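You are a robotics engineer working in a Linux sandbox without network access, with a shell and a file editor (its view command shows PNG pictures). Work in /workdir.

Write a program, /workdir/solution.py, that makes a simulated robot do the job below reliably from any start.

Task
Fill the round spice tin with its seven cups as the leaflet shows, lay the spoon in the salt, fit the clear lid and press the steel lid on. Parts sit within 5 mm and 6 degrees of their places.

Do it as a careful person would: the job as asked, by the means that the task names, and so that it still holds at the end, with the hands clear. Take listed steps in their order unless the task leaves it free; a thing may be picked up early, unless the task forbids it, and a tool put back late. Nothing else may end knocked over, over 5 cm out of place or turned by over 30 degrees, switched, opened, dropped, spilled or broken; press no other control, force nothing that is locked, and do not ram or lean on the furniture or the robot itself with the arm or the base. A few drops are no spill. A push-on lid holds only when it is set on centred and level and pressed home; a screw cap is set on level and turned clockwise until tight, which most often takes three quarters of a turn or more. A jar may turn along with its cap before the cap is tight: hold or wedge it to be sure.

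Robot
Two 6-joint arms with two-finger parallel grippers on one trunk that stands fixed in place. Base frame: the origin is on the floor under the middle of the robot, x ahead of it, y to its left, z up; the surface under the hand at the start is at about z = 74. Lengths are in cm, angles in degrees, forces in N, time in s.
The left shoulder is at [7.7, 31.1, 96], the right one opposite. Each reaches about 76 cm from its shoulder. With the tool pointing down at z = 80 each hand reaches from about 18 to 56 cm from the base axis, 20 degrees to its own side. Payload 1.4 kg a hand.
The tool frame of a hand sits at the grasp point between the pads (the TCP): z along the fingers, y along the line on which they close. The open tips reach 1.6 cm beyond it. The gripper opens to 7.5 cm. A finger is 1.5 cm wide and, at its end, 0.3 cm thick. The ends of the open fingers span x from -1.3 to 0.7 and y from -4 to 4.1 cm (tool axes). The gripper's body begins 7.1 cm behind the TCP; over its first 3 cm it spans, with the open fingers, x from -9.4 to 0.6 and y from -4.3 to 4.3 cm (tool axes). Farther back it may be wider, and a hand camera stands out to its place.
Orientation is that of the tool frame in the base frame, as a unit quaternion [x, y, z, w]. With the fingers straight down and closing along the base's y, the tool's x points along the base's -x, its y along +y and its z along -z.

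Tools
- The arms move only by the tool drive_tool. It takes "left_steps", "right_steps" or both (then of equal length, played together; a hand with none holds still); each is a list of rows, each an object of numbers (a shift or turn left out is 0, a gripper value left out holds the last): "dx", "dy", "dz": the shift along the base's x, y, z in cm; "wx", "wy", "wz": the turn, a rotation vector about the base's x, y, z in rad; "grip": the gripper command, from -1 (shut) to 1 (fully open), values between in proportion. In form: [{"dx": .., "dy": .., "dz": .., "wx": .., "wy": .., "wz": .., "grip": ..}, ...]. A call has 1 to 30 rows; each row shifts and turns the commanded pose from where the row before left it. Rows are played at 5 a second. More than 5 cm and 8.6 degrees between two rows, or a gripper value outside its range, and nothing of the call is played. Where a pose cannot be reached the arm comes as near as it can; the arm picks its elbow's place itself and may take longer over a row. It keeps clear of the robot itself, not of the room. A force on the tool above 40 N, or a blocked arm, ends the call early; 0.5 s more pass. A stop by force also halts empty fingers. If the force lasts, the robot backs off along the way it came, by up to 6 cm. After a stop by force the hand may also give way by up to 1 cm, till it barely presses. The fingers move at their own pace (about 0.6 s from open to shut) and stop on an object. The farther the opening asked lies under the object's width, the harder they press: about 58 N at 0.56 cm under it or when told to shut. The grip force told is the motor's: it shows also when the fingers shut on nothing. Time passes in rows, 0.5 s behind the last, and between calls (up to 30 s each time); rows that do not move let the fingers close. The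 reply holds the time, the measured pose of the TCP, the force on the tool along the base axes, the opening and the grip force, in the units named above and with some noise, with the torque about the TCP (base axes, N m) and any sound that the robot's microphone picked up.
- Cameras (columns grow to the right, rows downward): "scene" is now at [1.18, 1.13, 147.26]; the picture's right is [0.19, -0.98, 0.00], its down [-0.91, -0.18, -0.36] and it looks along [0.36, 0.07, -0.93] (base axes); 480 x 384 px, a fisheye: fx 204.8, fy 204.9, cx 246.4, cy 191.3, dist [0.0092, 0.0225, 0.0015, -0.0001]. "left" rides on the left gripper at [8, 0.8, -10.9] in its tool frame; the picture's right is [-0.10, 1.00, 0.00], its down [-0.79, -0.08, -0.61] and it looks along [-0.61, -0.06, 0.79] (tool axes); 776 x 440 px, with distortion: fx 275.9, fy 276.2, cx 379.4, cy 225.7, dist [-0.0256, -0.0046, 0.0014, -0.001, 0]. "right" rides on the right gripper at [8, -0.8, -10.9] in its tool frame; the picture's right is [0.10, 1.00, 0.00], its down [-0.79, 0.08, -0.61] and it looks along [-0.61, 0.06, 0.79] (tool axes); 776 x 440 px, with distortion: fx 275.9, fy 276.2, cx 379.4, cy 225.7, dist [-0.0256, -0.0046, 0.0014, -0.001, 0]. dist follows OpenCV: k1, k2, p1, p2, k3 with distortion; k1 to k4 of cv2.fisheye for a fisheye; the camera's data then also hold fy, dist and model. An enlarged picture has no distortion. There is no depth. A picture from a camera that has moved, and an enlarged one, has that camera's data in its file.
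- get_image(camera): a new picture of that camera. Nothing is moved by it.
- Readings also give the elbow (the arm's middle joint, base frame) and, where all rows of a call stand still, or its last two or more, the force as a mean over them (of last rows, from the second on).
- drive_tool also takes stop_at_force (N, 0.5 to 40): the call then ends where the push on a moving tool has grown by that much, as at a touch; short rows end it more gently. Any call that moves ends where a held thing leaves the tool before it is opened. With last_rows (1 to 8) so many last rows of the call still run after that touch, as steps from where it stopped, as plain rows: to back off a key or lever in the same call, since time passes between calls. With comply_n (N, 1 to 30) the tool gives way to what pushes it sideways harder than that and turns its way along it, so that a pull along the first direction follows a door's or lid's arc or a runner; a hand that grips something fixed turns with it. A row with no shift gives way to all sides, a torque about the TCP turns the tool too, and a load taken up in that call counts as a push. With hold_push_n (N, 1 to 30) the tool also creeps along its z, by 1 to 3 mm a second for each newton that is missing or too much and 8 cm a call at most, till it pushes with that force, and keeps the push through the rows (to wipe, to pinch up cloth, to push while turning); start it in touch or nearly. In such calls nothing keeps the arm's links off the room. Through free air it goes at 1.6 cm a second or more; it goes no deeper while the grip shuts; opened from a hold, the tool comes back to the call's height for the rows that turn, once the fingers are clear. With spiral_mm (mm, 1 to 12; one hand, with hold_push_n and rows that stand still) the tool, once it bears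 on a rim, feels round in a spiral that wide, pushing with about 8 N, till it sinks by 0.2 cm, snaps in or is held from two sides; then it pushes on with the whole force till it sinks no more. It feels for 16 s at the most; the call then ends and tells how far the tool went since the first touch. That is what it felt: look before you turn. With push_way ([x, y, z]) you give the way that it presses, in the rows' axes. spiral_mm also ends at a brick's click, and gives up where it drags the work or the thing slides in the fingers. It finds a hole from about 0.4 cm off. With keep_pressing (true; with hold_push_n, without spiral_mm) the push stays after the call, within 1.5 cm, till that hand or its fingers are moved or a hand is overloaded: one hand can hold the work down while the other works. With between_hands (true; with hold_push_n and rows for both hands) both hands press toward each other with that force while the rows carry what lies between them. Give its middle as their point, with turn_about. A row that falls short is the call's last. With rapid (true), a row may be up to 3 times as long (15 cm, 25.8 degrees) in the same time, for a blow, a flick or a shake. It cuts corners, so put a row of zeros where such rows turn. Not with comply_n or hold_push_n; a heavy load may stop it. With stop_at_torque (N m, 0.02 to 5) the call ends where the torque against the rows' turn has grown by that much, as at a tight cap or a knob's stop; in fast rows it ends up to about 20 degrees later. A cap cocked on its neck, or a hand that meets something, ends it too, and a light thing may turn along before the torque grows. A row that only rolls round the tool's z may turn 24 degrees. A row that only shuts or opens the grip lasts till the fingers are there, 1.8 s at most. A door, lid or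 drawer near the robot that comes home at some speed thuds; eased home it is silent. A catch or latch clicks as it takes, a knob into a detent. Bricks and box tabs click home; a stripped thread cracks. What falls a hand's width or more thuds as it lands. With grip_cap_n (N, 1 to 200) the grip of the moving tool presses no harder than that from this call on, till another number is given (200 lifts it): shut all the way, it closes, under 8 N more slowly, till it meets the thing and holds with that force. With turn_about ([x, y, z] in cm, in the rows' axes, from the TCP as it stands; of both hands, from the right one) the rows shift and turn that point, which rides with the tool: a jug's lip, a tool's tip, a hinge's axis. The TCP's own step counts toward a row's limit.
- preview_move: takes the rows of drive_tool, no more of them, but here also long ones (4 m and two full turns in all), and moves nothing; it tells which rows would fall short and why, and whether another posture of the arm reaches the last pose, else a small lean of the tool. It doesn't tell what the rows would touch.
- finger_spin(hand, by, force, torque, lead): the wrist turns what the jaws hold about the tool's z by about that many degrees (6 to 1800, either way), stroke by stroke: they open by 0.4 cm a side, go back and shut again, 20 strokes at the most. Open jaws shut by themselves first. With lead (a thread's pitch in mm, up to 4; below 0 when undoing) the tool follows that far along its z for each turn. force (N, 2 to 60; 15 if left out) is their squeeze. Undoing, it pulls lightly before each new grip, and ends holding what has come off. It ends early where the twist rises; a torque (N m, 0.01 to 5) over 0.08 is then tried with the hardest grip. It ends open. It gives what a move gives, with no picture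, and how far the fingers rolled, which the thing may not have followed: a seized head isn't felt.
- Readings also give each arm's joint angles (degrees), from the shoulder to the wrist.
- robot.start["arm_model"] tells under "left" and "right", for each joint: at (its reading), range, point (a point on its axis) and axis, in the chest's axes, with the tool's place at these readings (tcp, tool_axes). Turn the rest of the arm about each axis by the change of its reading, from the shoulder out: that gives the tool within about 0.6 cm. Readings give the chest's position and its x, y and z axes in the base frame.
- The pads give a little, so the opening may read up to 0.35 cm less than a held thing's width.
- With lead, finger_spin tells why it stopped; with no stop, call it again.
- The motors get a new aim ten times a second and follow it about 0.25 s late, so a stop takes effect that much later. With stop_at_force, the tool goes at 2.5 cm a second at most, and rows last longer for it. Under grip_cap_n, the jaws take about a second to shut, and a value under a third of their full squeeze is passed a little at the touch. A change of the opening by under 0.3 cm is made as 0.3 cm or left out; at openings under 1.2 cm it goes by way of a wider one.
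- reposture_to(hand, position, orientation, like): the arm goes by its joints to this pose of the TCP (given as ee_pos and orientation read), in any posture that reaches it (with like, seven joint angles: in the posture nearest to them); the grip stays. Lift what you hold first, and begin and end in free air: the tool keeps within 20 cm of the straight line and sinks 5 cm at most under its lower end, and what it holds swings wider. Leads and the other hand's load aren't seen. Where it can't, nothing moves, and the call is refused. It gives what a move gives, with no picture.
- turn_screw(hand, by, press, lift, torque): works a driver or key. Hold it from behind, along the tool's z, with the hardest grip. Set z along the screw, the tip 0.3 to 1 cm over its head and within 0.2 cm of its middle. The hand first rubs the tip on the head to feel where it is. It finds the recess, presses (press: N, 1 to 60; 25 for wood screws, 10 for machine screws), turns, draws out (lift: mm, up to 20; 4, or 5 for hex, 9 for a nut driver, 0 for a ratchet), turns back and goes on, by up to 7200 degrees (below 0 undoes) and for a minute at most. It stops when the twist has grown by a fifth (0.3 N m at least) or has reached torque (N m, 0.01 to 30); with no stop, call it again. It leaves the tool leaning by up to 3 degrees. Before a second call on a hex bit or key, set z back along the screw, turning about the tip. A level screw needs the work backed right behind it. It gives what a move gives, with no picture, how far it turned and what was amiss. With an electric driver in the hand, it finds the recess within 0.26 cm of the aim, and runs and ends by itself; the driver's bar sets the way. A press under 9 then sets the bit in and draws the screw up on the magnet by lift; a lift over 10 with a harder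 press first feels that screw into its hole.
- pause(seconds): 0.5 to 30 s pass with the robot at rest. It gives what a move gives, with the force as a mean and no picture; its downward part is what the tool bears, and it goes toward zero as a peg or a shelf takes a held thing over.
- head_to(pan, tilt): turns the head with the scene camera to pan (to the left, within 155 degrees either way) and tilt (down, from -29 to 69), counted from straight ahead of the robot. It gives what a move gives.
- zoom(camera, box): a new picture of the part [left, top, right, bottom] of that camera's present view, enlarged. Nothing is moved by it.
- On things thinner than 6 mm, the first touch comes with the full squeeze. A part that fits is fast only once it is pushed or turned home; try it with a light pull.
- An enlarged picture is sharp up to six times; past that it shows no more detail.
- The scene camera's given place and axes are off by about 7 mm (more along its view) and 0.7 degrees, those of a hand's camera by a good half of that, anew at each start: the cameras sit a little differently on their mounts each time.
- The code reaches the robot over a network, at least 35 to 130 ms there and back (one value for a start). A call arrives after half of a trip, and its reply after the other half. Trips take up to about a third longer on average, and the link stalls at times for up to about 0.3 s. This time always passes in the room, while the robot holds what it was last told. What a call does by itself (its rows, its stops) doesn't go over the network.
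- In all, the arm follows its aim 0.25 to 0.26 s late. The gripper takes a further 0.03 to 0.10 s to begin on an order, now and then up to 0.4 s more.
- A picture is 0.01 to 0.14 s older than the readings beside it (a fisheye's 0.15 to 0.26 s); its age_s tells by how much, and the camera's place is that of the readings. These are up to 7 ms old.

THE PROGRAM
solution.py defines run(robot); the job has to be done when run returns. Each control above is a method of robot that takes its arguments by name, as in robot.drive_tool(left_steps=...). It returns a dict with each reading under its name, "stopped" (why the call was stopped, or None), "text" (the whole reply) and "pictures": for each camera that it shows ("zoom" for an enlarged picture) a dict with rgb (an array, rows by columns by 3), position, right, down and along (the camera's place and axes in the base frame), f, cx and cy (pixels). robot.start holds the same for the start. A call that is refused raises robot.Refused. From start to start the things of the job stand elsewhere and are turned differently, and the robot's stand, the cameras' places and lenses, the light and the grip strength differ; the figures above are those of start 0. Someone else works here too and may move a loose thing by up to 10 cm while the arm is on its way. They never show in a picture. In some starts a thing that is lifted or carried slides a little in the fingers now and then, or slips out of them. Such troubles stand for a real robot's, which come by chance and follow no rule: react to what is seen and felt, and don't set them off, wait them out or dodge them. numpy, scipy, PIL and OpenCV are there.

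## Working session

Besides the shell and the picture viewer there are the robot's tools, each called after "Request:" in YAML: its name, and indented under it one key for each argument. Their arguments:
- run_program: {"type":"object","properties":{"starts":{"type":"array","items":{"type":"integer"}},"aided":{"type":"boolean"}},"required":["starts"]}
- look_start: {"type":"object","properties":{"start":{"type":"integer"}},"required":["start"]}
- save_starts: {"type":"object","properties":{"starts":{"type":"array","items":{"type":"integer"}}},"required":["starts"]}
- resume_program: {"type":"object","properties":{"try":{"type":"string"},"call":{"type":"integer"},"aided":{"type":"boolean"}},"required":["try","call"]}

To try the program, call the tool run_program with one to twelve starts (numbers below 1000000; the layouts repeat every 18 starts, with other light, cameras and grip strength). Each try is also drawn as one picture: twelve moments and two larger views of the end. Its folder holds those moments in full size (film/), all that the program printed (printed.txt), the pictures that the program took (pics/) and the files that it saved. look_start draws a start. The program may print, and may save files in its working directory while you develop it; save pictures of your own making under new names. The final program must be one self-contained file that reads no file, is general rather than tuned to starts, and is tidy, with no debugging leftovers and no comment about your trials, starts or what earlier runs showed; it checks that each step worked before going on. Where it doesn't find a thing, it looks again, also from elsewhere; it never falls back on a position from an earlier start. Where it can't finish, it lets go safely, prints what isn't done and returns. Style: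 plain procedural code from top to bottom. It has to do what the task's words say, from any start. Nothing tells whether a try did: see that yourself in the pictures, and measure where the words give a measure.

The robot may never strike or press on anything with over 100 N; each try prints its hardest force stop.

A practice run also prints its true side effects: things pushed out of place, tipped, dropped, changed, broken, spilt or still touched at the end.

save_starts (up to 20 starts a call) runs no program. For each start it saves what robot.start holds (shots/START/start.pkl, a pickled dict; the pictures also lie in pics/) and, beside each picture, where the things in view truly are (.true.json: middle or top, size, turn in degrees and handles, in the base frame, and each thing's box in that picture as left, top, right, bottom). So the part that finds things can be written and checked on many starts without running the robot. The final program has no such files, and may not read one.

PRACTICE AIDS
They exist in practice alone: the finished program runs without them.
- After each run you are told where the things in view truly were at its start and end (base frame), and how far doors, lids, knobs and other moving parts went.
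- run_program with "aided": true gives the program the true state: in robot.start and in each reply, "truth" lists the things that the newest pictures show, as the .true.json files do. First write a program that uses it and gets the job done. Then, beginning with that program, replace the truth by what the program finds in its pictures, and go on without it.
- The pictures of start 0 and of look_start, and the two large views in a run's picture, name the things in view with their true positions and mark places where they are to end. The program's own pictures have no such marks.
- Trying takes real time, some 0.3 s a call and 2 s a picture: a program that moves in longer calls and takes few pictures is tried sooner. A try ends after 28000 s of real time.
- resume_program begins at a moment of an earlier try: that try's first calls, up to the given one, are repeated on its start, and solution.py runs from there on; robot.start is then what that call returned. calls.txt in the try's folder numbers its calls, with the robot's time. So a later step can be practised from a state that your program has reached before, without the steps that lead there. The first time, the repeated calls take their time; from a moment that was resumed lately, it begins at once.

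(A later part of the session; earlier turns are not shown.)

```bash
cd /workdir && cat > t40.py <<'E'
import re,glob,sys,numpy as np,collections
C=collections.defaultdict(list)
for f in sorted(sum([glob.glob(f'runs/{p}*/log.txt') for p in sys.argv[1:]],[])):
    k=None; last=None
    for l in open(f):
        t=re.sub(r"^\s*[\d.]+ v\d+\s+","",l).strip()
        if t.startswith('===='): k=('slide' if 'w 4.0' in t else 'cup') if ' cup' in t else t.split()[1]; ph='take'
        elif t.startswith('room now'): ph='put'
        elif t.startswith('fix'): last=float(t.split('cover')[1]); lv=l.split()[1]
        elif t.startswith('stage') and last is not None:
            h=float(t.split()[1]); C[k,ph,h if h>1.5 else 1 if h>0 else 0].append((last,f[5:16]+lv)); last=None
for k,v in sorted(C.items()): print(k,len(v),np.percentile([a for a,_ in v],[0,5,25,50]).round(2),[(a,b[9:]) for a,b in sorted(v)[:40] if a<0.45 and '56v1' not in b][:6])
E
python3 t40.py 025 028
```

```text
('clear', 'put', 1) 16 [0.66 0.66 0.67 0.68] []
('clear', 'put', 3.3) 15 [0.64 0.68 0.7  0.72] []
('clear', 'put', 6.5) 16 [0.55 0.55 0.77 0.78] []
('clear', 'take', 1.6) 11 [0.79 0.8  0.82 0.86] []
('clear', 'take', 3.5) 8 [0.82 0.83 0.85 0.88] []
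('cup', 'put', 1) 134 [0.51 0.54 0.57 0.6 ] []
('cup', 'put', 1.7) 145 [0.47 0.54 0.58 0.62] []
('cup', 'put', 4.7) 141 [0.35 0.55 0.59 0.69] []
('cup', 'put', 7.4) 172 [0.31 0.47 0.58 0.68] [(0.42, '28v139')]
('cup', 'take', 1.6) 183 [0.79 0.9  0.99 1.  ] []
('cup', 'take', 1.7) 29 [0.56 0.56 0.6  0.63] []
('cup', 'take', 3.5) 125 [0.62 0.96 1.   1.  ] []
('cup', 'take', 4.4) 48 [0.54 0.6  0.65 0.7 ] []
('little', 'put', 1) 16 [0.62 0.63 0.63 0.64] []
('little', 'put', 2.4) 11 [0.65 0.66 0.69 0.73] []
('little', 'put', 4.8) 16 [0.55 0.63 0.69 0.71] []
('little', 'take', 1.6) 31 [0.49 0.5  0.56 0.65] []
('little', 'take', 1.7) 5 [0.66 0.66 0.66 0.66] []
('little', 'take', 3.5) 23 [0.46 0.46 0.57 0.65] []
('little', 'take', 4.4) 11 [0.66 0.66 0.68 0.7 ] []
('slide', 'take', 0) 42 [0.47 0.48 0.54 0.67] []
('slide', 'take', 1.7) 22 [0.54 0.55 0.6  0.72] []
('slide', 'take', 4.4) 29 [0.65 0.66 0.69 0.76] []
('spice', 'take', 1.6) 11 [0.8  0.8  0.82 0.86] []
('spice', 'take', 3.3) 13 [0.72 0.76 0.78 0.82] []
('spice', 'take', 3.5) 7 [0.78 0.79 0.82 0.86] []
('spice', 'take', 6.5) 7 [0.72 0.74 0.78 0.82] []
```

```bash
cd /workdir && wc -l src/* && cat src/10_base.py src/24_motion.py
```

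```text
   35 src/05_dbg.txt
  173 src/10_base.py
  195 src/20_vision.py
   62 src/22_things.py
  151 src/24_motion.py
  226 src/25_survey.py
   98 src/30_hand.py
  128 src/40_plan.py
  192 src/50_handle.py
   95 src/60_cups.py
  128 src/70_spoon.py
  102 src/80_lids.py
   40 src/90_run.py
 1625 total
"""Fill the round spice tin as its leaflet shows, lay the spoon in the salt and put both lids on.

The head camera finds the things. Every grip and every setting down is then steered by the hand's
own camera, which measures the round rims against the fingertips. Lengths are in cm.
"""
import cv2
import numpy as np
from scipy.optimize import linear_sum_assignment
from scipy.spatial.transform import Rotation

UP, ZERO = np.array([0.0, 0.0, 1.0]), np.zeros(3)
HANDS = ("left", "right")
TABLE_Z = 74.0
SURVEY_X, SURVEY_Y = (12, 84), (-88, 56)

# The parts.
CUP_R, CUP_H, CUP_WALL = 2.7, 4.0, 0.14
TIN_R, TIN_H, TIN_WALL, TIN_FLOOR = 8.86, 6.8, 0.11, 0.3
BOARD_HALF, BOARD_H = 14.0, 0.8
LIDS = {"clear lid": {"top": 0.4, "knob": 1.7, "home": -2.1}, "steel lid": {"top": 1.35, "knob": 1.75, "home": 0.45}}
SPICE_TONES = {"salt": (4.9, -0.02, -0.04), "fennel": (4.11, -0.48, -0.5), "chilli": (3.66, -1.23, 0.52),
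               "turmeric": (4.11, -1.69, -0.66), "cumin": (3.68, -0.57, -0.05),
               "coriander": (4.34, -0.5, -0.16), "mustard": (3.34, -0.05, 0.01)}
WOOD = -0.22
SALT_DEPTH = 1.85
KNOB_WIDTH = 2.0
BOWL_R, HANDLE_END, HANDLE_HALF, SPOON_H = 1.05, 3.35, 0.4, 0.9

# The leaflet: the salt first, in the middle; then the ring, by bearing from straight ahead.
RING_R = 5.73
RING = {"fennel": 120, "chilli": 60, "turmeric": 0, "cumin": 300, "coriander": 240, "mustard": 180}
CUPS = ("salt",) + tuple(RING)
SPOON_BEARING = -90

# A finger, in tool axes: its straight edge, its end, and how it widens and thickens from there.
EDGE_X, END_Z, END_WIDTH, END_THICK, WIDENS, THICKENS = 0.7, 1.6, 1.07, 0.3, 0.89, 0.17
OPEN, SPREAD = 7.5, 3.95

# Moving and looking.
HIGH = 89.0
TRUNK_X, TRUNK_H = 15.0, 12.0
SLACK = np.array([0.17, 0.35, 0.1, 0.12, 0.17, 0.2])
STILL = {"dx": 0.0}
HEAD_POSES = ((-3, 56), (12, 50), (-18, 62))


# ---------------------------------------------------------------- geometry

def unit(v):
    v = np.asarray(v, float)
    return v / np.maximum(np.linalg.norm(v, axis=-1, keepdims=True), 1e-12)


def dot(a, b):
    return (a * b).sum(-1)


def size(v):
    return float(np.linalg.norm(v))


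def turn(vector):
    return Rotation.from_rotvec(vector).as_matrix()


def turn_vector(rot):
    return Rotation.from_matrix(rot).as_rotvec()


def angle(a, b):
    return float(np.degrees(np.arccos(np.clip(unit(a) @ unit(b), -1, 1))))


def swing(a, b):
    """The least turn that takes direction a to direction b."""
    return turn(unit(np.cross(a, b)) * np.radians(angle(a, b)))


def heading(degrees):
    a = np.radians(degrees)
    return np.stack([np.cos(a), np.sin(a), 0 * a], -1)


def spin(degrees):
    return turn(np.radians(degrees) * UP)


def bearing(v):
    return float(np.degrees(np.arctan2(v[1], v[0])))


def wrap(degrees):
    return (degrees + 180) % 360 - 180


def level(v):
    return np.asarray(v) * [1, 1, 0]


def basis(normal):
    u = unit(np.cross([0.0, 1.0, 0.0], normal))
    return u, np.cross(normal, u)


def circle(centre, normal, radius, count):
    a = np.arange(count)[:, None] * 2 * np.pi / count
    u, v = basis(normal)
    return centre[..., None, :] + radius * (np.cos(a) * u[..., None, :] + np.sin(a) * v[..., None, :])


def tool_turn(yaw, pitch):
    """The tool pointing down with its camera behind, then pitched ahead and turned to this heading."""
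    ahead, c, s = heading(yaw), np.cos(np.radians(pitch)), np.sin(np.radians(pitch))
    return np.stack([-c * ahead - s * UP, np.cross(UP, ahead), s * ahead - c * UP], -1)


def climb(score, limits):
    """The best point within +-limits, by a random search that narrows."""
    rng = np.random.default_rng(0)
    x = rng.uniform(-1, 1, (12000, len(limits))) * limits
    x = x[np.argsort(-score(x))[:24]]
    for spread in np.geomspace(0.15, 0.007, 14):
        y = x[:, None] + rng.normal(size=(len(x), 30, len(limits))) * limits * spread
        y[:, 0] = x
        s = score(y.reshape(-1, len(limits))).reshape(len(x), -1)
        x = y[np.arange(len(x)), s.argmax(1)]
    return x[s.max(1).argmax()]


# ---------------------------------------------------------------- the arms

def read_arm(model, chest):
    used = [0, 1, 3, 4, 5, 6]
    arm = {key: np.array(model[key], float)[used] for key in ("at", "range", "point", "axis")}
    arm.update(point=arm["point"] + chest, axis=unit(arm["axis"]), home=np.array(model["tcp"]) + chest,
               home_rot=Rotation.from_matrix(np.array(model["tool_axes"]).T).as_matrix())
    tcp, rot, points = forward(arm, [0, 0, 90, 0, 90, 0])
    wrist = np.array([points[4][0], points[4][1], points[5][2]])
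    fore = points[3] - points[2]
    arm.update(shoulder=np.array([*points[0][:2], points[1][2]]), stand_off=points[1][0] - points[0][0],
               upper=size(points[2] - points[1]), fore=size(fore), crank=np.arctan2(fore[2], fore[0]),
               link=wrist[0] - points[3][0], wrist=rot.T @ (wrist - tcp), sense=np.sign(arm["axis"][0][2]))
    return arm


def forward(arm, angles):
    rot, shift, points = np.eye(3), np.zeros(3), []
    for point, axis, at, q in zip(arm["point"], arm["axis"], arm["at"], angles):
        points.append(rot @ point + shift)
        step = turn(rot @ axis * np.radians(q - at))
        rot, shift = step @ rot, step @ (shift - points[-1]) + points[-1]
    return rot @ arm["home"] + shift, rot @ arm["home_rot"], points


def inverse(arm, pos, rot):
    """Joint angles for poses, and the room left to the nearest limit (below 0: out of reach)."""
    wrist = pos + rot @ arm["wrist"] - arm["shoulder"]
    out, z = unit(level(wrist)), rot[..., 2]
    dip = np.arctan2(-z[..., 2], dot(z, out))
    x = dot(wrist, out) - arm["stand_off"] - arm["link"] * np.cos(dip)
    h = wrist[..., 2] + arm["link"] * np.sin(dip)
    a, b, span = arm["upper"], arm["fore"], np.hypot(x, h)
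    bend = np.arccos(np.clip((span ** 2 - a * a - b * b) / (2 * a * b), -1, 1))
    lean = np.arctan2(x, h) - np.arctan2(b * np.sin(bend), a + b * np.cos(bend))
    elbow = bend + arm["crank"]
    under = -np.sin(dip)[..., None] * out - np.cos(dip)[..., None] * UP
    q = np.stack([arm["sense"] * np.arctan2(out[..., 1], out[..., 0]), lean, elbow,
                  dip - lean - elbow + np.pi / 2,
                  np.pi / 2 - arm["sense"] * np.arcsin(np.clip(dot(z, np.cross(UP, out)), -1, 1)),
                  arm["sense"] * np.arctan2(-dot(rot[..., 1], under), dot(rot[..., 0], under))], -1)
    q = np.degrees(q)
    room = np.minimum(q - arm["range"][:, 0], arm["range"][:, 1] - q).min(-1)
    return q, np.minimum(room, 6 * (a + b - span))


# ---------------------------------------------------------------- moving

def listen(w, reply):
    """Keep whether the steel lid was last heard to snap home or to pop off."""
    heard = reply.get("text", "").partition("heard:")[2]
    if "snap" in heard or "pop" in heard:
        w["snapped"] = heard.rfind("snap") > heard.rfind("pop")
    if heard: dbg("HEARD", heard[:60])  #DBG
    return reply


def note(w, reply):
    """Keep what a reply tells of both hands."""
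    for hand in HANDS:
        w[hand].update(pos=np.array(reply[hand + "_ee_pos"]), gap=reply[hand + "_finger_gap"],
                       rot=Rotation.from_quat(reply[hand + "_orientation"]).as_matrix())
    w["reply"] = reply  #DBG
    return listen(w, reply)


def play_rows(w, arm, rows, **options):
    reply = note(w, w["robot"].drive_tool(**{arm["hand"] + "_steps": rows}, **options))
    if reply["stopped"]: dbg("STOPPED", reply["stopped"], reply[arm["hand"] + "_ft_force"])  #DBG
    return not reply["stopped"]


def pose_of(arm):
    """Where the tool truly is: its reading, set right by what a camera last saw."""
    return arm["pos"] + arm["offset"], arm["tilt"] @ arm["rot"]


def as_read(arm, pos, rot):
    return pos - arm["offset"], arm["tilt"].T @ rot


def usual_offset(arm):
    return np.median(arm["offsets"], 0)


def forget_sightings(arm):
    """Go back to the usual error of the arm's readings, as before a move to another place."""
    arm.update(offset=usual_offset(arm), tilt=np.eye(3))


def drive(w, arm, path, step=2.5):
    """Lead the tool through poses as they would be read. Each joint is sent on by the slack that
    it must take up first. Tells whether the tool got through."""
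    rows, pos, rot = [], arm["pos"], arm["rot"]
    joints, slack = inverse(arm, pos, rot)[0], arm["slack"]
    for next_pos, next_rot in path:
        last, joints = joints, inverse(arm, next_pos, next_rot)[0]
        slack = np.clip(slack + 4 * (joints - last), -SLACK, SLACK)
        plain, sent = forward(arm, joints), forward(arm, joints + slack - arm["slack"])
        next_pos, next_rot = next_pos + sent[0] - plain[0], sent[1] @ plain[1].T @ next_rot
        move = np.r_[next_pos - pos, turn_vector(next_rot @ rot.T)]
        count = int(max(size(move[:3]) / step, size(move[3:]) / 0.12)) + 1
        rows += [dict(zip(("dx", "dy", "dz", "wx", "wy", "wz"), (move / count).tolist()))] * count
        pos, rot = next_pos, next_rot
    rows.append(STILL)
    done = all(play_rows(w, arm, rows[i:i + 30]) for i in range(0, len(rows), 30))
    arm["slack"] = np.clip(slack + joints - inverse(arm, arm["pos"], arm["rot"])[0], -SLACK, SLACK)
    arm["parked"] = False
    return done


def off_by(arm, pos, rot):
    """How far the tool is from a pose; height counts for less, and a degree for 0.08 cm."""
    now_pos, now_rot = pose_of(arm)
    return max(size((pos - now_pos) * [1, 1, 0.4]), 0.08 * np.degrees(size(turn_vector(rot @ now_rot.T))))


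def go(w, arm, pos, rot, within):
    """Go to a pose in free air, and make up for what the soft joints leave short."""
    for _ in range(5):
        if off_by(arm, pos, rot) < within:
            break
        if not drive(w, arm, [as_read(arm, pos, rot)]):
            return False
    dbg("go", _, pos - pose_of(arm)[0], "%.2f" % off_by(arm, pos, rot))  #DBG
    return True


def creep(w, arm, pos, rot, step=0.7):
    """Go straight to a pose in short steps, each set right by the readings. Ends where it is held up."""
    start = pose_of(arm)[0]
    count, way, short = int(size(pos - start) / step) + 1, unit(pos - start), 0.0
    for k in range(1, count + 1):
        aim, was_short = start + (pos - start) * k / count, short
        if not drive(w, arm, [as_read(arm, aim, rot)], step=1.0):
            return False
        short = (aim - pose_of(arm)[0]) @ way
        dbg("  creep", aim - pose_of(arm)[0], np.array(w["reply"][arm["hand"] + "_ft_force"]))  #DBG
        if way[2] < 0 and was_short > 0.2 and short > max(0.45, was_short + 0.5 * size(pos - start) / count):
            dbg("HELD UP", size(pos - pose_of(arm)[0]))  #DBG
            return False
    return True


def rise(w, arm, by, step=0.7):
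    pos, rot = pose_of(arm)
    return creep(w, arm, pos + by * UP, rot, step)


def push_down(w, arm, force, rows, **options):
    """Let the tool sink till it pushes with this force."""
    return play_rows(w, arm, [STILL] * rows, hold_push_n=force, push_way=[0, 0, -1], **options)


def within_reach(arm, pos, rot):
    """The position, drawn toward the shoulder as far as the arm needs to reach it with ease."""
    options = pos - np.arange(0, 12, 0.25)[:, None] * unit(level(pos - arm["shoulder"]))
    return options[np.argmax(inverse(arm, options, rot)[1] > 4)]


def yaw_of(rot):
    return bearing(rot[:, 1]) - 90


def travel(w, arm, pos, rot):
    """Rise clear of everything, swing round the shoulder and come down to a pose."""
    pos, rot = as_read(arm, pos, rot)
    ends, leans = [], []
    for p, r in ((arm["pos"], arm["rot"]), (pos, rot)):
        out = level(p - arm["shoulder"])
        ends.append([bearing(out), size(out), max(p[2], HIGH), wrap(yaw_of(r) - bearing(out))])
        leans.append(spin(-yaw_of(r)) @ r)
    first, change, lean = np.array(ends[0]), np.diff(ends, axis=0)[0], turn_vector(leans[1] @ leans[0].T)
    count = int(max(abs(change[0]) / 3, abs(change[1]) / 2.3, abs(change[0] + change[3]) / 6.5, size(lean) / 0.1)) + 1
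    path = []
    for part in np.linspace(0, 1, count + 1):
        way, out, z, yaw = first + part * change
        r = spin(way + yaw) @ turn(part * lean) @ leans[0]
        path.append((within_reach(arm, level(arm["shoulder"]) + out * heading(way) + z * UP, r), r))
    return drive(w, arm, path + [(within_reach(arm, pos, rot), rot)], step=3.0)


def set_gap(w, arm, gap, force=20):
    play_rows(w, arm, [{"grip": float(np.clip(2 * gap / OPEN - 1, -1, 1))}] + [STILL] * 4, grip_cap_n=force)
    dbg("gap", gap, arm["gap"], w["reply"][arm["hand"] + "_gripper_force"], w["reply"][arm["hand"] + "_ft_force"])  #DBG


def park(w, arm):
    """Take an empty hand out of the head camera's view."""
    if not arm["parked"] and not arm["loaded"]:
        side = np.sign(arm["shoulder"][1])
        forget_sightings(arm)
        travel(w, arm, np.array([14, 52 * side, 97]), tool_turn(70 * side, 0))
        set_gap(w, arm, OPEN)
        arm["parked"] = True
```

```bash
cd /workdir && cat src/30_hand.py src/40_plan.py
```

```text
# ---------------------------------------------------------------- the hand's camera

def hand_view(w, arm, points):
    """An enlarged picture of these points by the hand's camera."""
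    pos, rot = pose_of(arm)
    picture = zoom_on(w, arm["hand"], pos + rot @ arm["eye"], arm["axes"] @ rot.T, points)
    arm["rot"] = camera_axes(picture).T @ arm["axes"]
    arm["pos"] = picture["position"] - arm["rot"] @ arm["eye_as_read"]
    pos, rot = pose_of(arm)
    view = new_view(picture, pos + rot @ arm["eye"], arm["axes"] @ rot.T)
    keep(view)  #DBG
    return view


def finger_outline(gap):
    """The edges of both fingertips, in tool axes."""
    corners = np.array([[EDGE_X, gap / 2 + END_THICK + 1.6 * THICKENS, END_Z - 1.6],
                        [EDGE_X, gap / 2 + END_THICK, END_Z], [EDGE_X, gap / 2, END_Z],
                        [EDGE_X - END_WIDTH, gap / 2, END_Z], [EDGE_X - END_WIDTH - WIDENS, gap / 2, END_Z - 1]])
    one = np.concatenate([line(a, b, count) for a, b, count in zip(corners, corners[1:], (10, 6, 6, 6))])
    return np.r_[one, one * [1, -1, 1]]


def sight_fingers(w, arm):
    """Find where the camera sits on the hand from the outline of the open fingertips."""
    pos, rot = pose_of(arm)
    outline = finger_outline(arm["gap"])
    points = outline[:, 0]
    view = hand_view(w, arm, pos + np.r_[points * [1, 1.35, 1] + [1.5, 0, 1], points - [1.5, 0, 1]] @ rot.T)
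    view.update(eye=arm["eye_as_read"], axes=arm["axes"], tones=cv2.GaussianBlur(view["tones"], (0, 0), 1.0))
    across = unit(project(view, points + 0.01 * outline[:, 1]) - project(view, points))[:, ::-1] * [2.5, -2.5]
    arm["fingers"].append((view, points, across))

    def score(shifts):
        total = 0
        for seen, edge, out in arm["fingers"]:
            px = project(seen, edge - shifts[:, None])
            step = np.linalg.norm(sample(seen["tones"], px + out) - sample(seen["tones"], px - out), axis=-1)
            total = total + (step / (step + 0.6)).mean(1)
        return total

    shift = climb(score, [1.3, 1.3, 1.3])
    arm["eye"] = arm["eye_as_read"] + shift
    view["marks"].append((project(view, points - shift) - view["middle"], np.ones(len(points), bool)))  #DBG
    dbg("fingers", arm["hand"], shift, score(shift[None]) / len(arm["fingers"]))  #DBG


def correct(arm, seen, known):
    """Set the hand's pose right: what seemed to lie at one pose lies at another."""
    fix = known["rot"] @ seen["rot"].T
    dbg("   fix", (known["centre"] - seen["centre"]), np.degrees(turn_vector(fix)), "cover %.2f" % seen.get("cover", 0))  #DBG
    arm["offset"] = known["centre"] + fix @ (pose_of(arm)[0] - seen["centre"]) - arm["pos"]
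    arm["tilt"] = fix @ arm["tilt"]


def locate(w, arm, thing, reach, tilt):
    """Tie the hand's pose to a thing whose place is known. Tells whether the thing was seen."""
    limits = np.r_[reach, reach, 0.7 * reach + 0.1, tilt * thing["turns"]]
    seen = fit_thing(hand_view(w, arm, around(thing, limits)), thing, limits)
    if seen["cover"] > thing["least"]:
        correct(arm, seen, thing)
    else: dbg("NOT SEEN", seen["cover"], seen["centre"] - thing["centre"])  #DBG
    return seen["cover"] > thing["least"]


def tin_and_cups(w, arm):
    """The tin's rim and as much of its cups' rims as the hand's camera can see, as one thing."""
    pos, rot = pose_of(arm)
    tin, eye = w["tin"], pos + rot @ arm["eye"]
    rims = [rim_in_sight(w, cup, eye) for cup in w["cups"].values() if in_tin(w, cup["centre"])]
    ring_begun = any(apart(rim[:, 0].mean(0), tin["centre"]) > CUP_R for rim in rims if len(rim) > 15)
    return dict(tin, outline=moved(np.concatenate([outline_of(tin)] + rims), np.eye(3), -tin["centre"]), least=0.25,
                turns=np.array([1, 1, ring_begun]))


def held_thing(arm):
    pos, rot = pose_of(arm)
    return dict(arm["hold"], centre=pos + rot @ arm["hold"]["centre"], rot=rot @ arm["hold"]["rot"])


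def holding(arm):
    return arm["loaded"] and abs(arm["gap"] + 0.1 - arm["hold"]["width"]) < 0.4


def sight_held(w, arm):
    """See how the thing lies in the fingers, if need be by a wider search. Tells whether it is there."""
    if not holding(arm):
        return False
    for limits in (arm["hold"]["slides"], 2 * arm["hold"]["slides"]):
        view = hand_view(w, arm, around(held_thing(arm), limits))
        seen, (pos, rot) = fit_thing(view, held_thing(arm), limits), pose_of(arm)
        dbg("   held", (seen["centre"] - pos) @ rot - arm["hold"]["centre"], np.degrees(turn_vector(arm["hold"]["rot"].T @ rot.T @ seen["rot"])), "cover %.2f" % seen["cover"], arm["gap"])  #DBG
        if seen["cover"] > seen["least_held"]:
            arm["hold"] = dict(seen, centre=(seen["centre"] - pos) @ rot, rot=rot.T @ seen["rot"])
            break
    return True


# ---------------------------------------------------------------- choosing a grip
# A hold is a thing as it lies in a hand's tool axes. A station is a place where a thing is taken or
# set down: its "centre", the "turns" that it may have there and the fingers' "spare" opening.
# A station in or on the tin also has the thing's final "place".

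def new_hold(kind, hand, width, pitch, point, yaw=0, at=ZERO, odd=0):
    """The hold with this point of the tool at a point of the thing, and the tool so pitched and turned.
    odd: how much room, in cm, it must gain to be worth choosing."""
    rot = tool_turn(yaw, pitch).T
    return dict(new_thing(kind, point - rot @ at, rot), hand=hand, width=width, odd=odd + ((pitch - 15) / 80) ** 2)


def new_station(centre, turns, spare):
    return {"centre": centre, "turns": np.reshape(turns, (-1, 3, 3)), "spare": spare}


def grip_point(pitch, inset, depth):
    """The point, in tool axes, that lies depth above the fingers' ends and inset from their straight edge."""
    return np.array([EDGE_X - inset, 0, END_Z]) + depth * UP @ tool_turn(0, pitch)


def tool_pose(hold, centre, rot):
    """The tool's pose that has a held thing at this pose."""
    tool = rot @ hold["rot"].T
    return centre - tool @ hold["centre"], tool


def any_heading(rot):
    return swing(UP, rot[:, 2]) @ np.array([spin(yaw) for yaw in range(-180, 180, 5)])


def finger_points(gap):
    """Points on the outer faces of both fingers."""
    return np.array([[x, side * (gap / 2 + max(END_THICK + THICKENS * back, 0.42 * back - 0.2)), END_Z - back]
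                     for back in (0, 0.45, 0.9, 1.3, 1.8, 2.3, 2.7, 3.1, 3.6, 4.4, 5.5, 7) for side in (-1, 1)
                     for x in np.linspace(EDGE_X, EDGE_X - max(END_WIDTH + WIDENS * back, 1.5), 3 if back < 2 else 5)])


CAMERA_POINTS = [[x, y, z] for x in (7.3, 10.1) for y in (-2, 0, 2) for z in (-13.2, -11.8, -10.4)]
BODY_POINTS = np.array([[x, y, z] for x in (-9.4, -6, -3, 0.6) for y in (-4.3, 0, 4.3) for z in (-7.1, -10)]
                       + CAMERA_POINTS)


def obstacles(w, at):
    """What the hand must miss near a place: (top's centre, inner radius, outer radius, margin).
    A wall round the place counts as thick, so that no finger can straddle it."""
    within = in_tin(w, at)
    things = [(w["tin"]["centre"], TIN_R - 0.18, TIN_R, 0.1 if within else 0.8)]
    things += [(cup["centre"] + CUP_R * size(level(cup["rot"][:, 2])) * UP, CUP_R - CUP_WALL, CUP_R,
                0 if within and in_tin(w, cup["centre"]) else 0.6) for cup in w["cups"].values()]
    return [(top, inner, outer + 1.5, margin) if apart(top, at) < outer else (top, -9, outer, margin)
            for top, inner, outer, margin in things if apart(top, at) < outer + 17]


def distance_to(beside, above):
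    return np.where((beside > 0) & (above > 0), np.hypot(beside, above), np.maximum(beside, above)).min(1)


def ease(w, arm, pos, rot, hand, things):
    """How much room, in cm, each pose leaves to the things, the trunk and the ends of the arm's reach.
    The camera must also stay where the trunk doesn't block its view."""
    error = usual_offset(arm)
    reach = np.minimum(inverse(arm, pos - error, rot)[1], inverse(arm, pos - error + 5 * UP, rot)[1] + 3)
    result, near = (reach - 8) / 30 - 9 * (reach < 1), reach >= 1
    points = np.float32(pos[near, None] + hand @ rot[near].transpose(0, 2, 1))
    height, ahead = points[..., 2] - TABLE_Z, points[..., 0] - error[0] - TRUNK_X
    rooms = [result[near], height[:, -len(BODY_POINTS):].min(1) - BOARD_H - 1, height.min(1) + 0.4,
             distance_to(beyond_board(w, points), height - BOARD_H) + 0.4,
             (distance_to(ahead, height - TRUNK_H) - 1.8) / 3, (ahead[:, -len(CAMERA_POINTS):].min(1) + 1.5) / 3]
    for top, inner, outer, margin in things:
        out = np.hypot(points[..., 0] - top[0], points[..., 1] - top[1])
        rooms.append(distance_to(np.maximum(out - outer, inner - out), points[..., 2] - top[2]) - margin)
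    result[near] = np.min(rooms, 0)
    return result


def rate(w, holds, station):
    """The station, with the room that each hold leaves in each turn, and with each hold's best turn."""
    things, rooms, best = obstacles(w, station["centre"]), [], []
    for hold in holds:
        arm, hand = w[hold["hand"]], np.r_[finger_points(hold["width"] + station["spare"]), BODY_POINTS]
        pos, rot = tool_pose(hold, station["centre"], station["turns"])
        rooms.append(ease(w, arm, pos, rot, hand, things))
        best.append(np.argmax(np.minimum(rooms[-1], 0.8) + rot[:, :, 1] @ np.cross(UP, unit(pos[0] - arm["shoulder"])) / 50))
    rooms = np.array(rooms)
    return dict(station, rooms=rooms, room=np.minimum(rooms[range(len(holds)), best], 0.6), rots=station["turns"][best])


def free_stops(w, radius, height, spare):
    """Stations where a thing of this radius and height can stand clear of the others."""
    others = [(cup["centre"], CUP_R) for cup in w["cups"].values()] + [(w["tin"]["centre"], TIN_R)]
    if w["spoon"]:
        others.append((w["spoon"]["centre"], HANDLE_END))
    return [new_station(spot + height * UP, any_heading(np.eye(3)), spare) for spot in w["spots"]
            if all(apart(spot, centre) > radius + r + 1.8 for centre, r in others)]


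def best_move(holds, start, end):
    """The hold that leaves most room at both of two rated stations, with those stations and that room."""
    room = np.minimum(start["room"], end["room"])
    k = np.argmax(room - [hold["odd"] for hold in holds])
    return {"hold": holds[k], "room": room[k],
            "start": dict(start, rot=start["rots"][k]), "end": dict(end, rot=end["rots"][k])}


def plan_move(w, holds, start, end, stops):
    """The move from start to end or, if no one grip suits both, to the best stop on the way.
    Grips like one that has failed at this start are left out."""
    failed = [hold for hold, centre in w["failed"] if apart(centre, start["centre"]) < 1]
    holds = [hold for hold in holds if not any(
        hold["hand"] == bad["hand"] and size(hold["rot"] - bad["rot"]) < 0.3 for bad in failed)] or holds
    start, end = rate(w, holds, start), rate(w, holds, end)
    move = best_move(holds, start, end)
    room = move["room"] + 0.1
    if room < min(start["room"].max(), end["room"].max(), 0.3):
        for stop in sorted(stops, key=lambda stop: apart(stop["centre"], end["centre"])):
            stop = rate(w, holds, stop)
            if holds[0]["turns"][2]:
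                legs = [np.minimum(stop["rooms"], other["room"][:, None]).max(0) for other in (start, end)]
                suits = sum(np.roll(np.minimum(*legs), k) for k in range(-4, 5))
                stop = rate(w, holds, dict(stop, turns=stop["turns"][[suits.argmax()]]))
            first = best_move(holds, start, stop)
            least = min(first["room"], best_move(holds, stop, end)["room"])
            if least > room:
                move, room = first, least + 0.03
    return move
```

```bash
cd /workdir && cat src/50_handle.py
```

```text
# ---------------------------------------------------------------- taking and setting down

def pose_over(arm, station, height):
    return tool_pose(arm["hold"], station["centre"] + height * UP, station["rot"])


def settle(w, arm, station, height, within, look):
    """Look and set the hand right till it is at this height over a station. Gives up where that does
    no good, as when the hand pushes the thing that it steers by."""
    for looks in range(4):
        if not look(height):
            return False
        off = off_by(arm, *pose_over(arm, station, height))
        dbg("stage", height, off, "est", held_thing(arm)["centre"])  #DBG
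        truth(w)  #DBG
        if off < 1.4 * within:
            break
        if looks and off > 0.35 + 2 * within or not go(w, arm, *pose_over(arm, station, height), within):
            return False
    return True


def approach(w, arm, station, stages, look):
    """Come down to a station in stages (height, accuracy), settling at each."""
    for height, within in stages:
        pos, rot = pose_over(arm, station, height)
        above = pos + UP * max(pose_of(arm)[0][2] - pos[2], 0)
        if not (go(w, arm, above, rot, 2 * within) and creep(w, arm, pos, rot, 0.7 + height / 5)
                and settle(w, arm, station, height, within, look)):
            return False
    return True


def looks_down_on(arm, thing):
    """Whether the hand's camera is high enough not to see a thing's top edge-on."""
    pos, rot = pose_of(arm)
    return (pos + rot @ arm["eye"])[2] > thing["centre"][2] + 2.5


def locate_nearby(w, arm, thing):
    """Tie the hand's pose anew to a thing that it has come close to, as long as the camera can."""
    return not looks_down_on(arm, thing) or locate(w, arm, thing, 0.8, 4)


def look_into_tin(w, arm, rot):
    """Bring the hand over the tin, where its camera sees the whole rim, and find the tin."""
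    if not travel(w, arm, w["tin"]["centre"] - rot[:, 2] * 7.5 / -rot[2, 2], rot):
        return False
    if not locate(w, arm, w["tin"], 3.5, 8):
        return False
    arm["offsets"].append(arm["offset"])
    return True


def lies_inside(w, thing):
    return in_tin(w, thing["centre"]) and thing["centre"][2] < w["tin"]["centre"][2] - 0.5


def feel_ground(w, arm, thing):
    """A small thing's picture tells its distance poorly. Touch the ground beside it with the open
    fingers, and set the hand's pose right along the line of sight."""
    pos, rot = pose_of(arm)
    sight = unit(thing["centre"] - pos - rot @ arm["eye"])
    push_down(w, arm, 2, 16)
    pos, rot = pose_of(arm)
    tips = pos + finger_points(arm["gap"]) @ rot.T
    error = min(((tips[:, 2] - TABLE_Z - BOARD_H * (beyond_board(w, tips) < edge)).min() for edge in (-0.4, 0.4)), key=abs)
    dbg("FELT", error, (sight * sight[2] + 0.1 * UP) / (sight[2] ** 2 + 0.1), w["reply"][arm["hand"] + "_ft_force"])  #DBG
    if abs(error) < 1.3:
        arm["offset"] = arm["offset"] - error * (sight * sight[2] + 0.1 * UP) / (sight[2] ** 2 + 0.1)
    rise(w, arm, 1.0, 0.5)


def reach_for(w, move, thing):
    """Bring the open fingers to either side of a thing. Tells whether they got there."""
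    station, arm, inside = move["start"], w[move["hold"]["hand"]], lies_inside(w, thing)
    arm["hold"] = move["hold"]
    pos, rot = pose_over(arm, station, 0)
    park(w, w[arm["other"]])
    if not (look_into_tin(w, arm, rot) if inside else travel(w, arm, pos + 7 * UP, rot)):
        return False
    if len(arm["fingers"]) < 4 and arm["gap"] > OPEN - 0.3:
        sight_fingers(w, arm)
    if not (inside or locate(w, arm, thing, 3.5, 9)):
        return False
    set_gap(w, arm, arm["hold"]["width"] + station["spare"])
    if not approach(w, arm, station, ((4.4, 0.1), (1.7, 0.1)) if inside else ((3.5, 0.3), (1.6, 0.12)),
                    lambda height: locate_nearby(w, arm, tin_and_cups(w, arm) if inside else thing)):
        return False
    if station.get("by_touch"):
        feel_ground(w, arm, thing)
        go(w, arm, pos + 0.6 * UP, rot, 0.08)
    arm["offsets"].append(arm["offset"])
    creep(w, arm, pos, rot)
    miss = (pos - pose_of(arm)[0]) @ rot
    arm["hold"] = dict(arm["hold"], centre=arm["hold"]["centre"] + miss * [1, 0, 1])
    return size(miss) < 0.6


def take(w, move, thing, force):
    """Grip a thing and lift it clear. Tells whether the hand holds it."""
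    arm, inside = w[move["hold"]["hand"]], lies_inside(w, thing)
    w["failed"].append((move["hold"], thing["centre"]))
    if not reach_for(w, move, thing):
        return False
    set_gap(w, arm, 0, force)
    arm["loaded"] = True
    truth(w)  #DBG
    if not (holding(arm) and rise(w, arm, 1.4) and rise(w, arm, 6 if inside else 3, 1.5)):
        return False
    truth(w)  #DBG
    w["failed"] = []
    if not inside:
        forget_sightings(arm)
    return sight_held(w, arm)


def let_go(w, arm, station):
    """Open the fingers and draw the hand straight up."""
    if arm["loaded"]:
        arm["loaded"] = False
        set_gap(w, arm, arm["hold"]["width"] + station["spare"])
    truth(w)  #DBG
    if arm["pos"][2] < HIGH - 4:
        rise(w, arm, 1.4)
        rise(w, arm, HIGH - 3.5 - arm["pos"][2], 1.5)
    truth(w)  #DBG


def set_in_tin(w, arm, station, stages, lead=ZERO):
    """Lower the held thing to just above its place in the tin, or as near as the fingers find room.
    It comes down from a point that lies lead beside the place. Tells whether it got there."""
    def look(height):
        return locate_nearby(w, arm, tin_and_cups(w, arm)) and (height < stages[-1][0] + 0.1 or sight_held(w, arm))

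    if not (look_into_tin(w, arm, pose_over(arm, station, 0)[1]) and sight_held(w, arm)):
        return False
    short, rated = max(((short, rate(w, [arm["hold"]], dict(station, centre=station["place"] + short * UP)))
                        for short in np.arange(0.15, 1.4, 0.1)),
                       key=lambda option: min(option[1]["room"][0], 0.25) - 0.1 * option[0])
    station = dict(station, centre=station["place"], rot=rated["rots"][0])
    dbg("room now", rated["room"][0], "short", short, bearing(station["rot"][:, 0]))  #DBG
    if rated["room"][0] < -0.3 or not approach(w, arm, dict(station, centre=station["place"] + lead), stages, look):
        return False
    pos, rot = pose_over(arm, station, short)
    if creep(w, arm, pos, rot, 0.5):
        settle(w, arm, station, short, 0.08, look)
    dbg("down", pose_of(arm)[0] - pos, "est", held_thing(arm)["centre"])  #DBG
    truth(w)  #DBG
    return pose_of(arm)[0][2] - pos[2] < 0.7


def set_on_ground(w, arm, station):
    """Stand the held thing at a free spot, feeling for the ground."""
    forget_sightings(arm)
    if travel(w, arm, *pose_over(arm, station, 2.2)) and holding(arm):
        push_down(w, arm, 2, 16)
    dbg("ground", pose_of(arm)[0] - pose_over(arm, station, 0)[0], w["reply"]["text"][:200].replace("\n", "|"))  #DBG
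    truth(w)  #DBG


def find_tin_again(w, arm):
    """Carry the load aside and look for the tin, which may have been moved. Tells how far it went."""
    before, side = w["tin"]["centre"], np.sign(arm["shoulder"][1])
    inside = [cup for cup in w["cups"].values() if in_tin(w, cup["centre"])]
    aside, rot = before + [-8, 30 * side, 10], pose_of(arm)[1]
    rise(w, arm, max(HIGH - 2 - arm["pos"][2], 0.1))
    travel(w, arm, aside, spin(bearing(aside - arm["shoulder"]) - yaw_of(rot)) @ rot)
    survey(w)
    for cup in inside:
        cup["centre"] = cup["centre"] + w["tin"]["centre"] - before
    dbg("TIN AGAIN", w["tin"]["centre"] - before)  #DBG
    return w["tin"]["centre"] - before


def deliver(w, move, stops, put, *how):
    """Set the held thing down where the move ends; if that fails twice, on a free spot. Then let go."""
    arm, end = w[move["hold"]["hand"]], move["end"]
    for _ in range(2 * ("place" in end)):
        if put(w, arm, end, *how) or not holding(arm):
            return let_go(w, arm, end)
        shift = find_tin_again(w, arm)
        end = dict(end, centre=end["centre"] + shift, place=end["place"] + shift)
    if "place" in end:
        dbg("FALLBACK")  #DBG
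        end = max((rate(w, [arm["hold"]], stop) for stop in stops or [move["start"]]),
                  key=lambda stop: stop["room"][0] + apart(stop["centre"], w["tin"]["centre"]) / 50)
        end["rot"] = end["rots"][0]
    set_on_ground(w, arm, end)
    let_go(w, arm, end)
```

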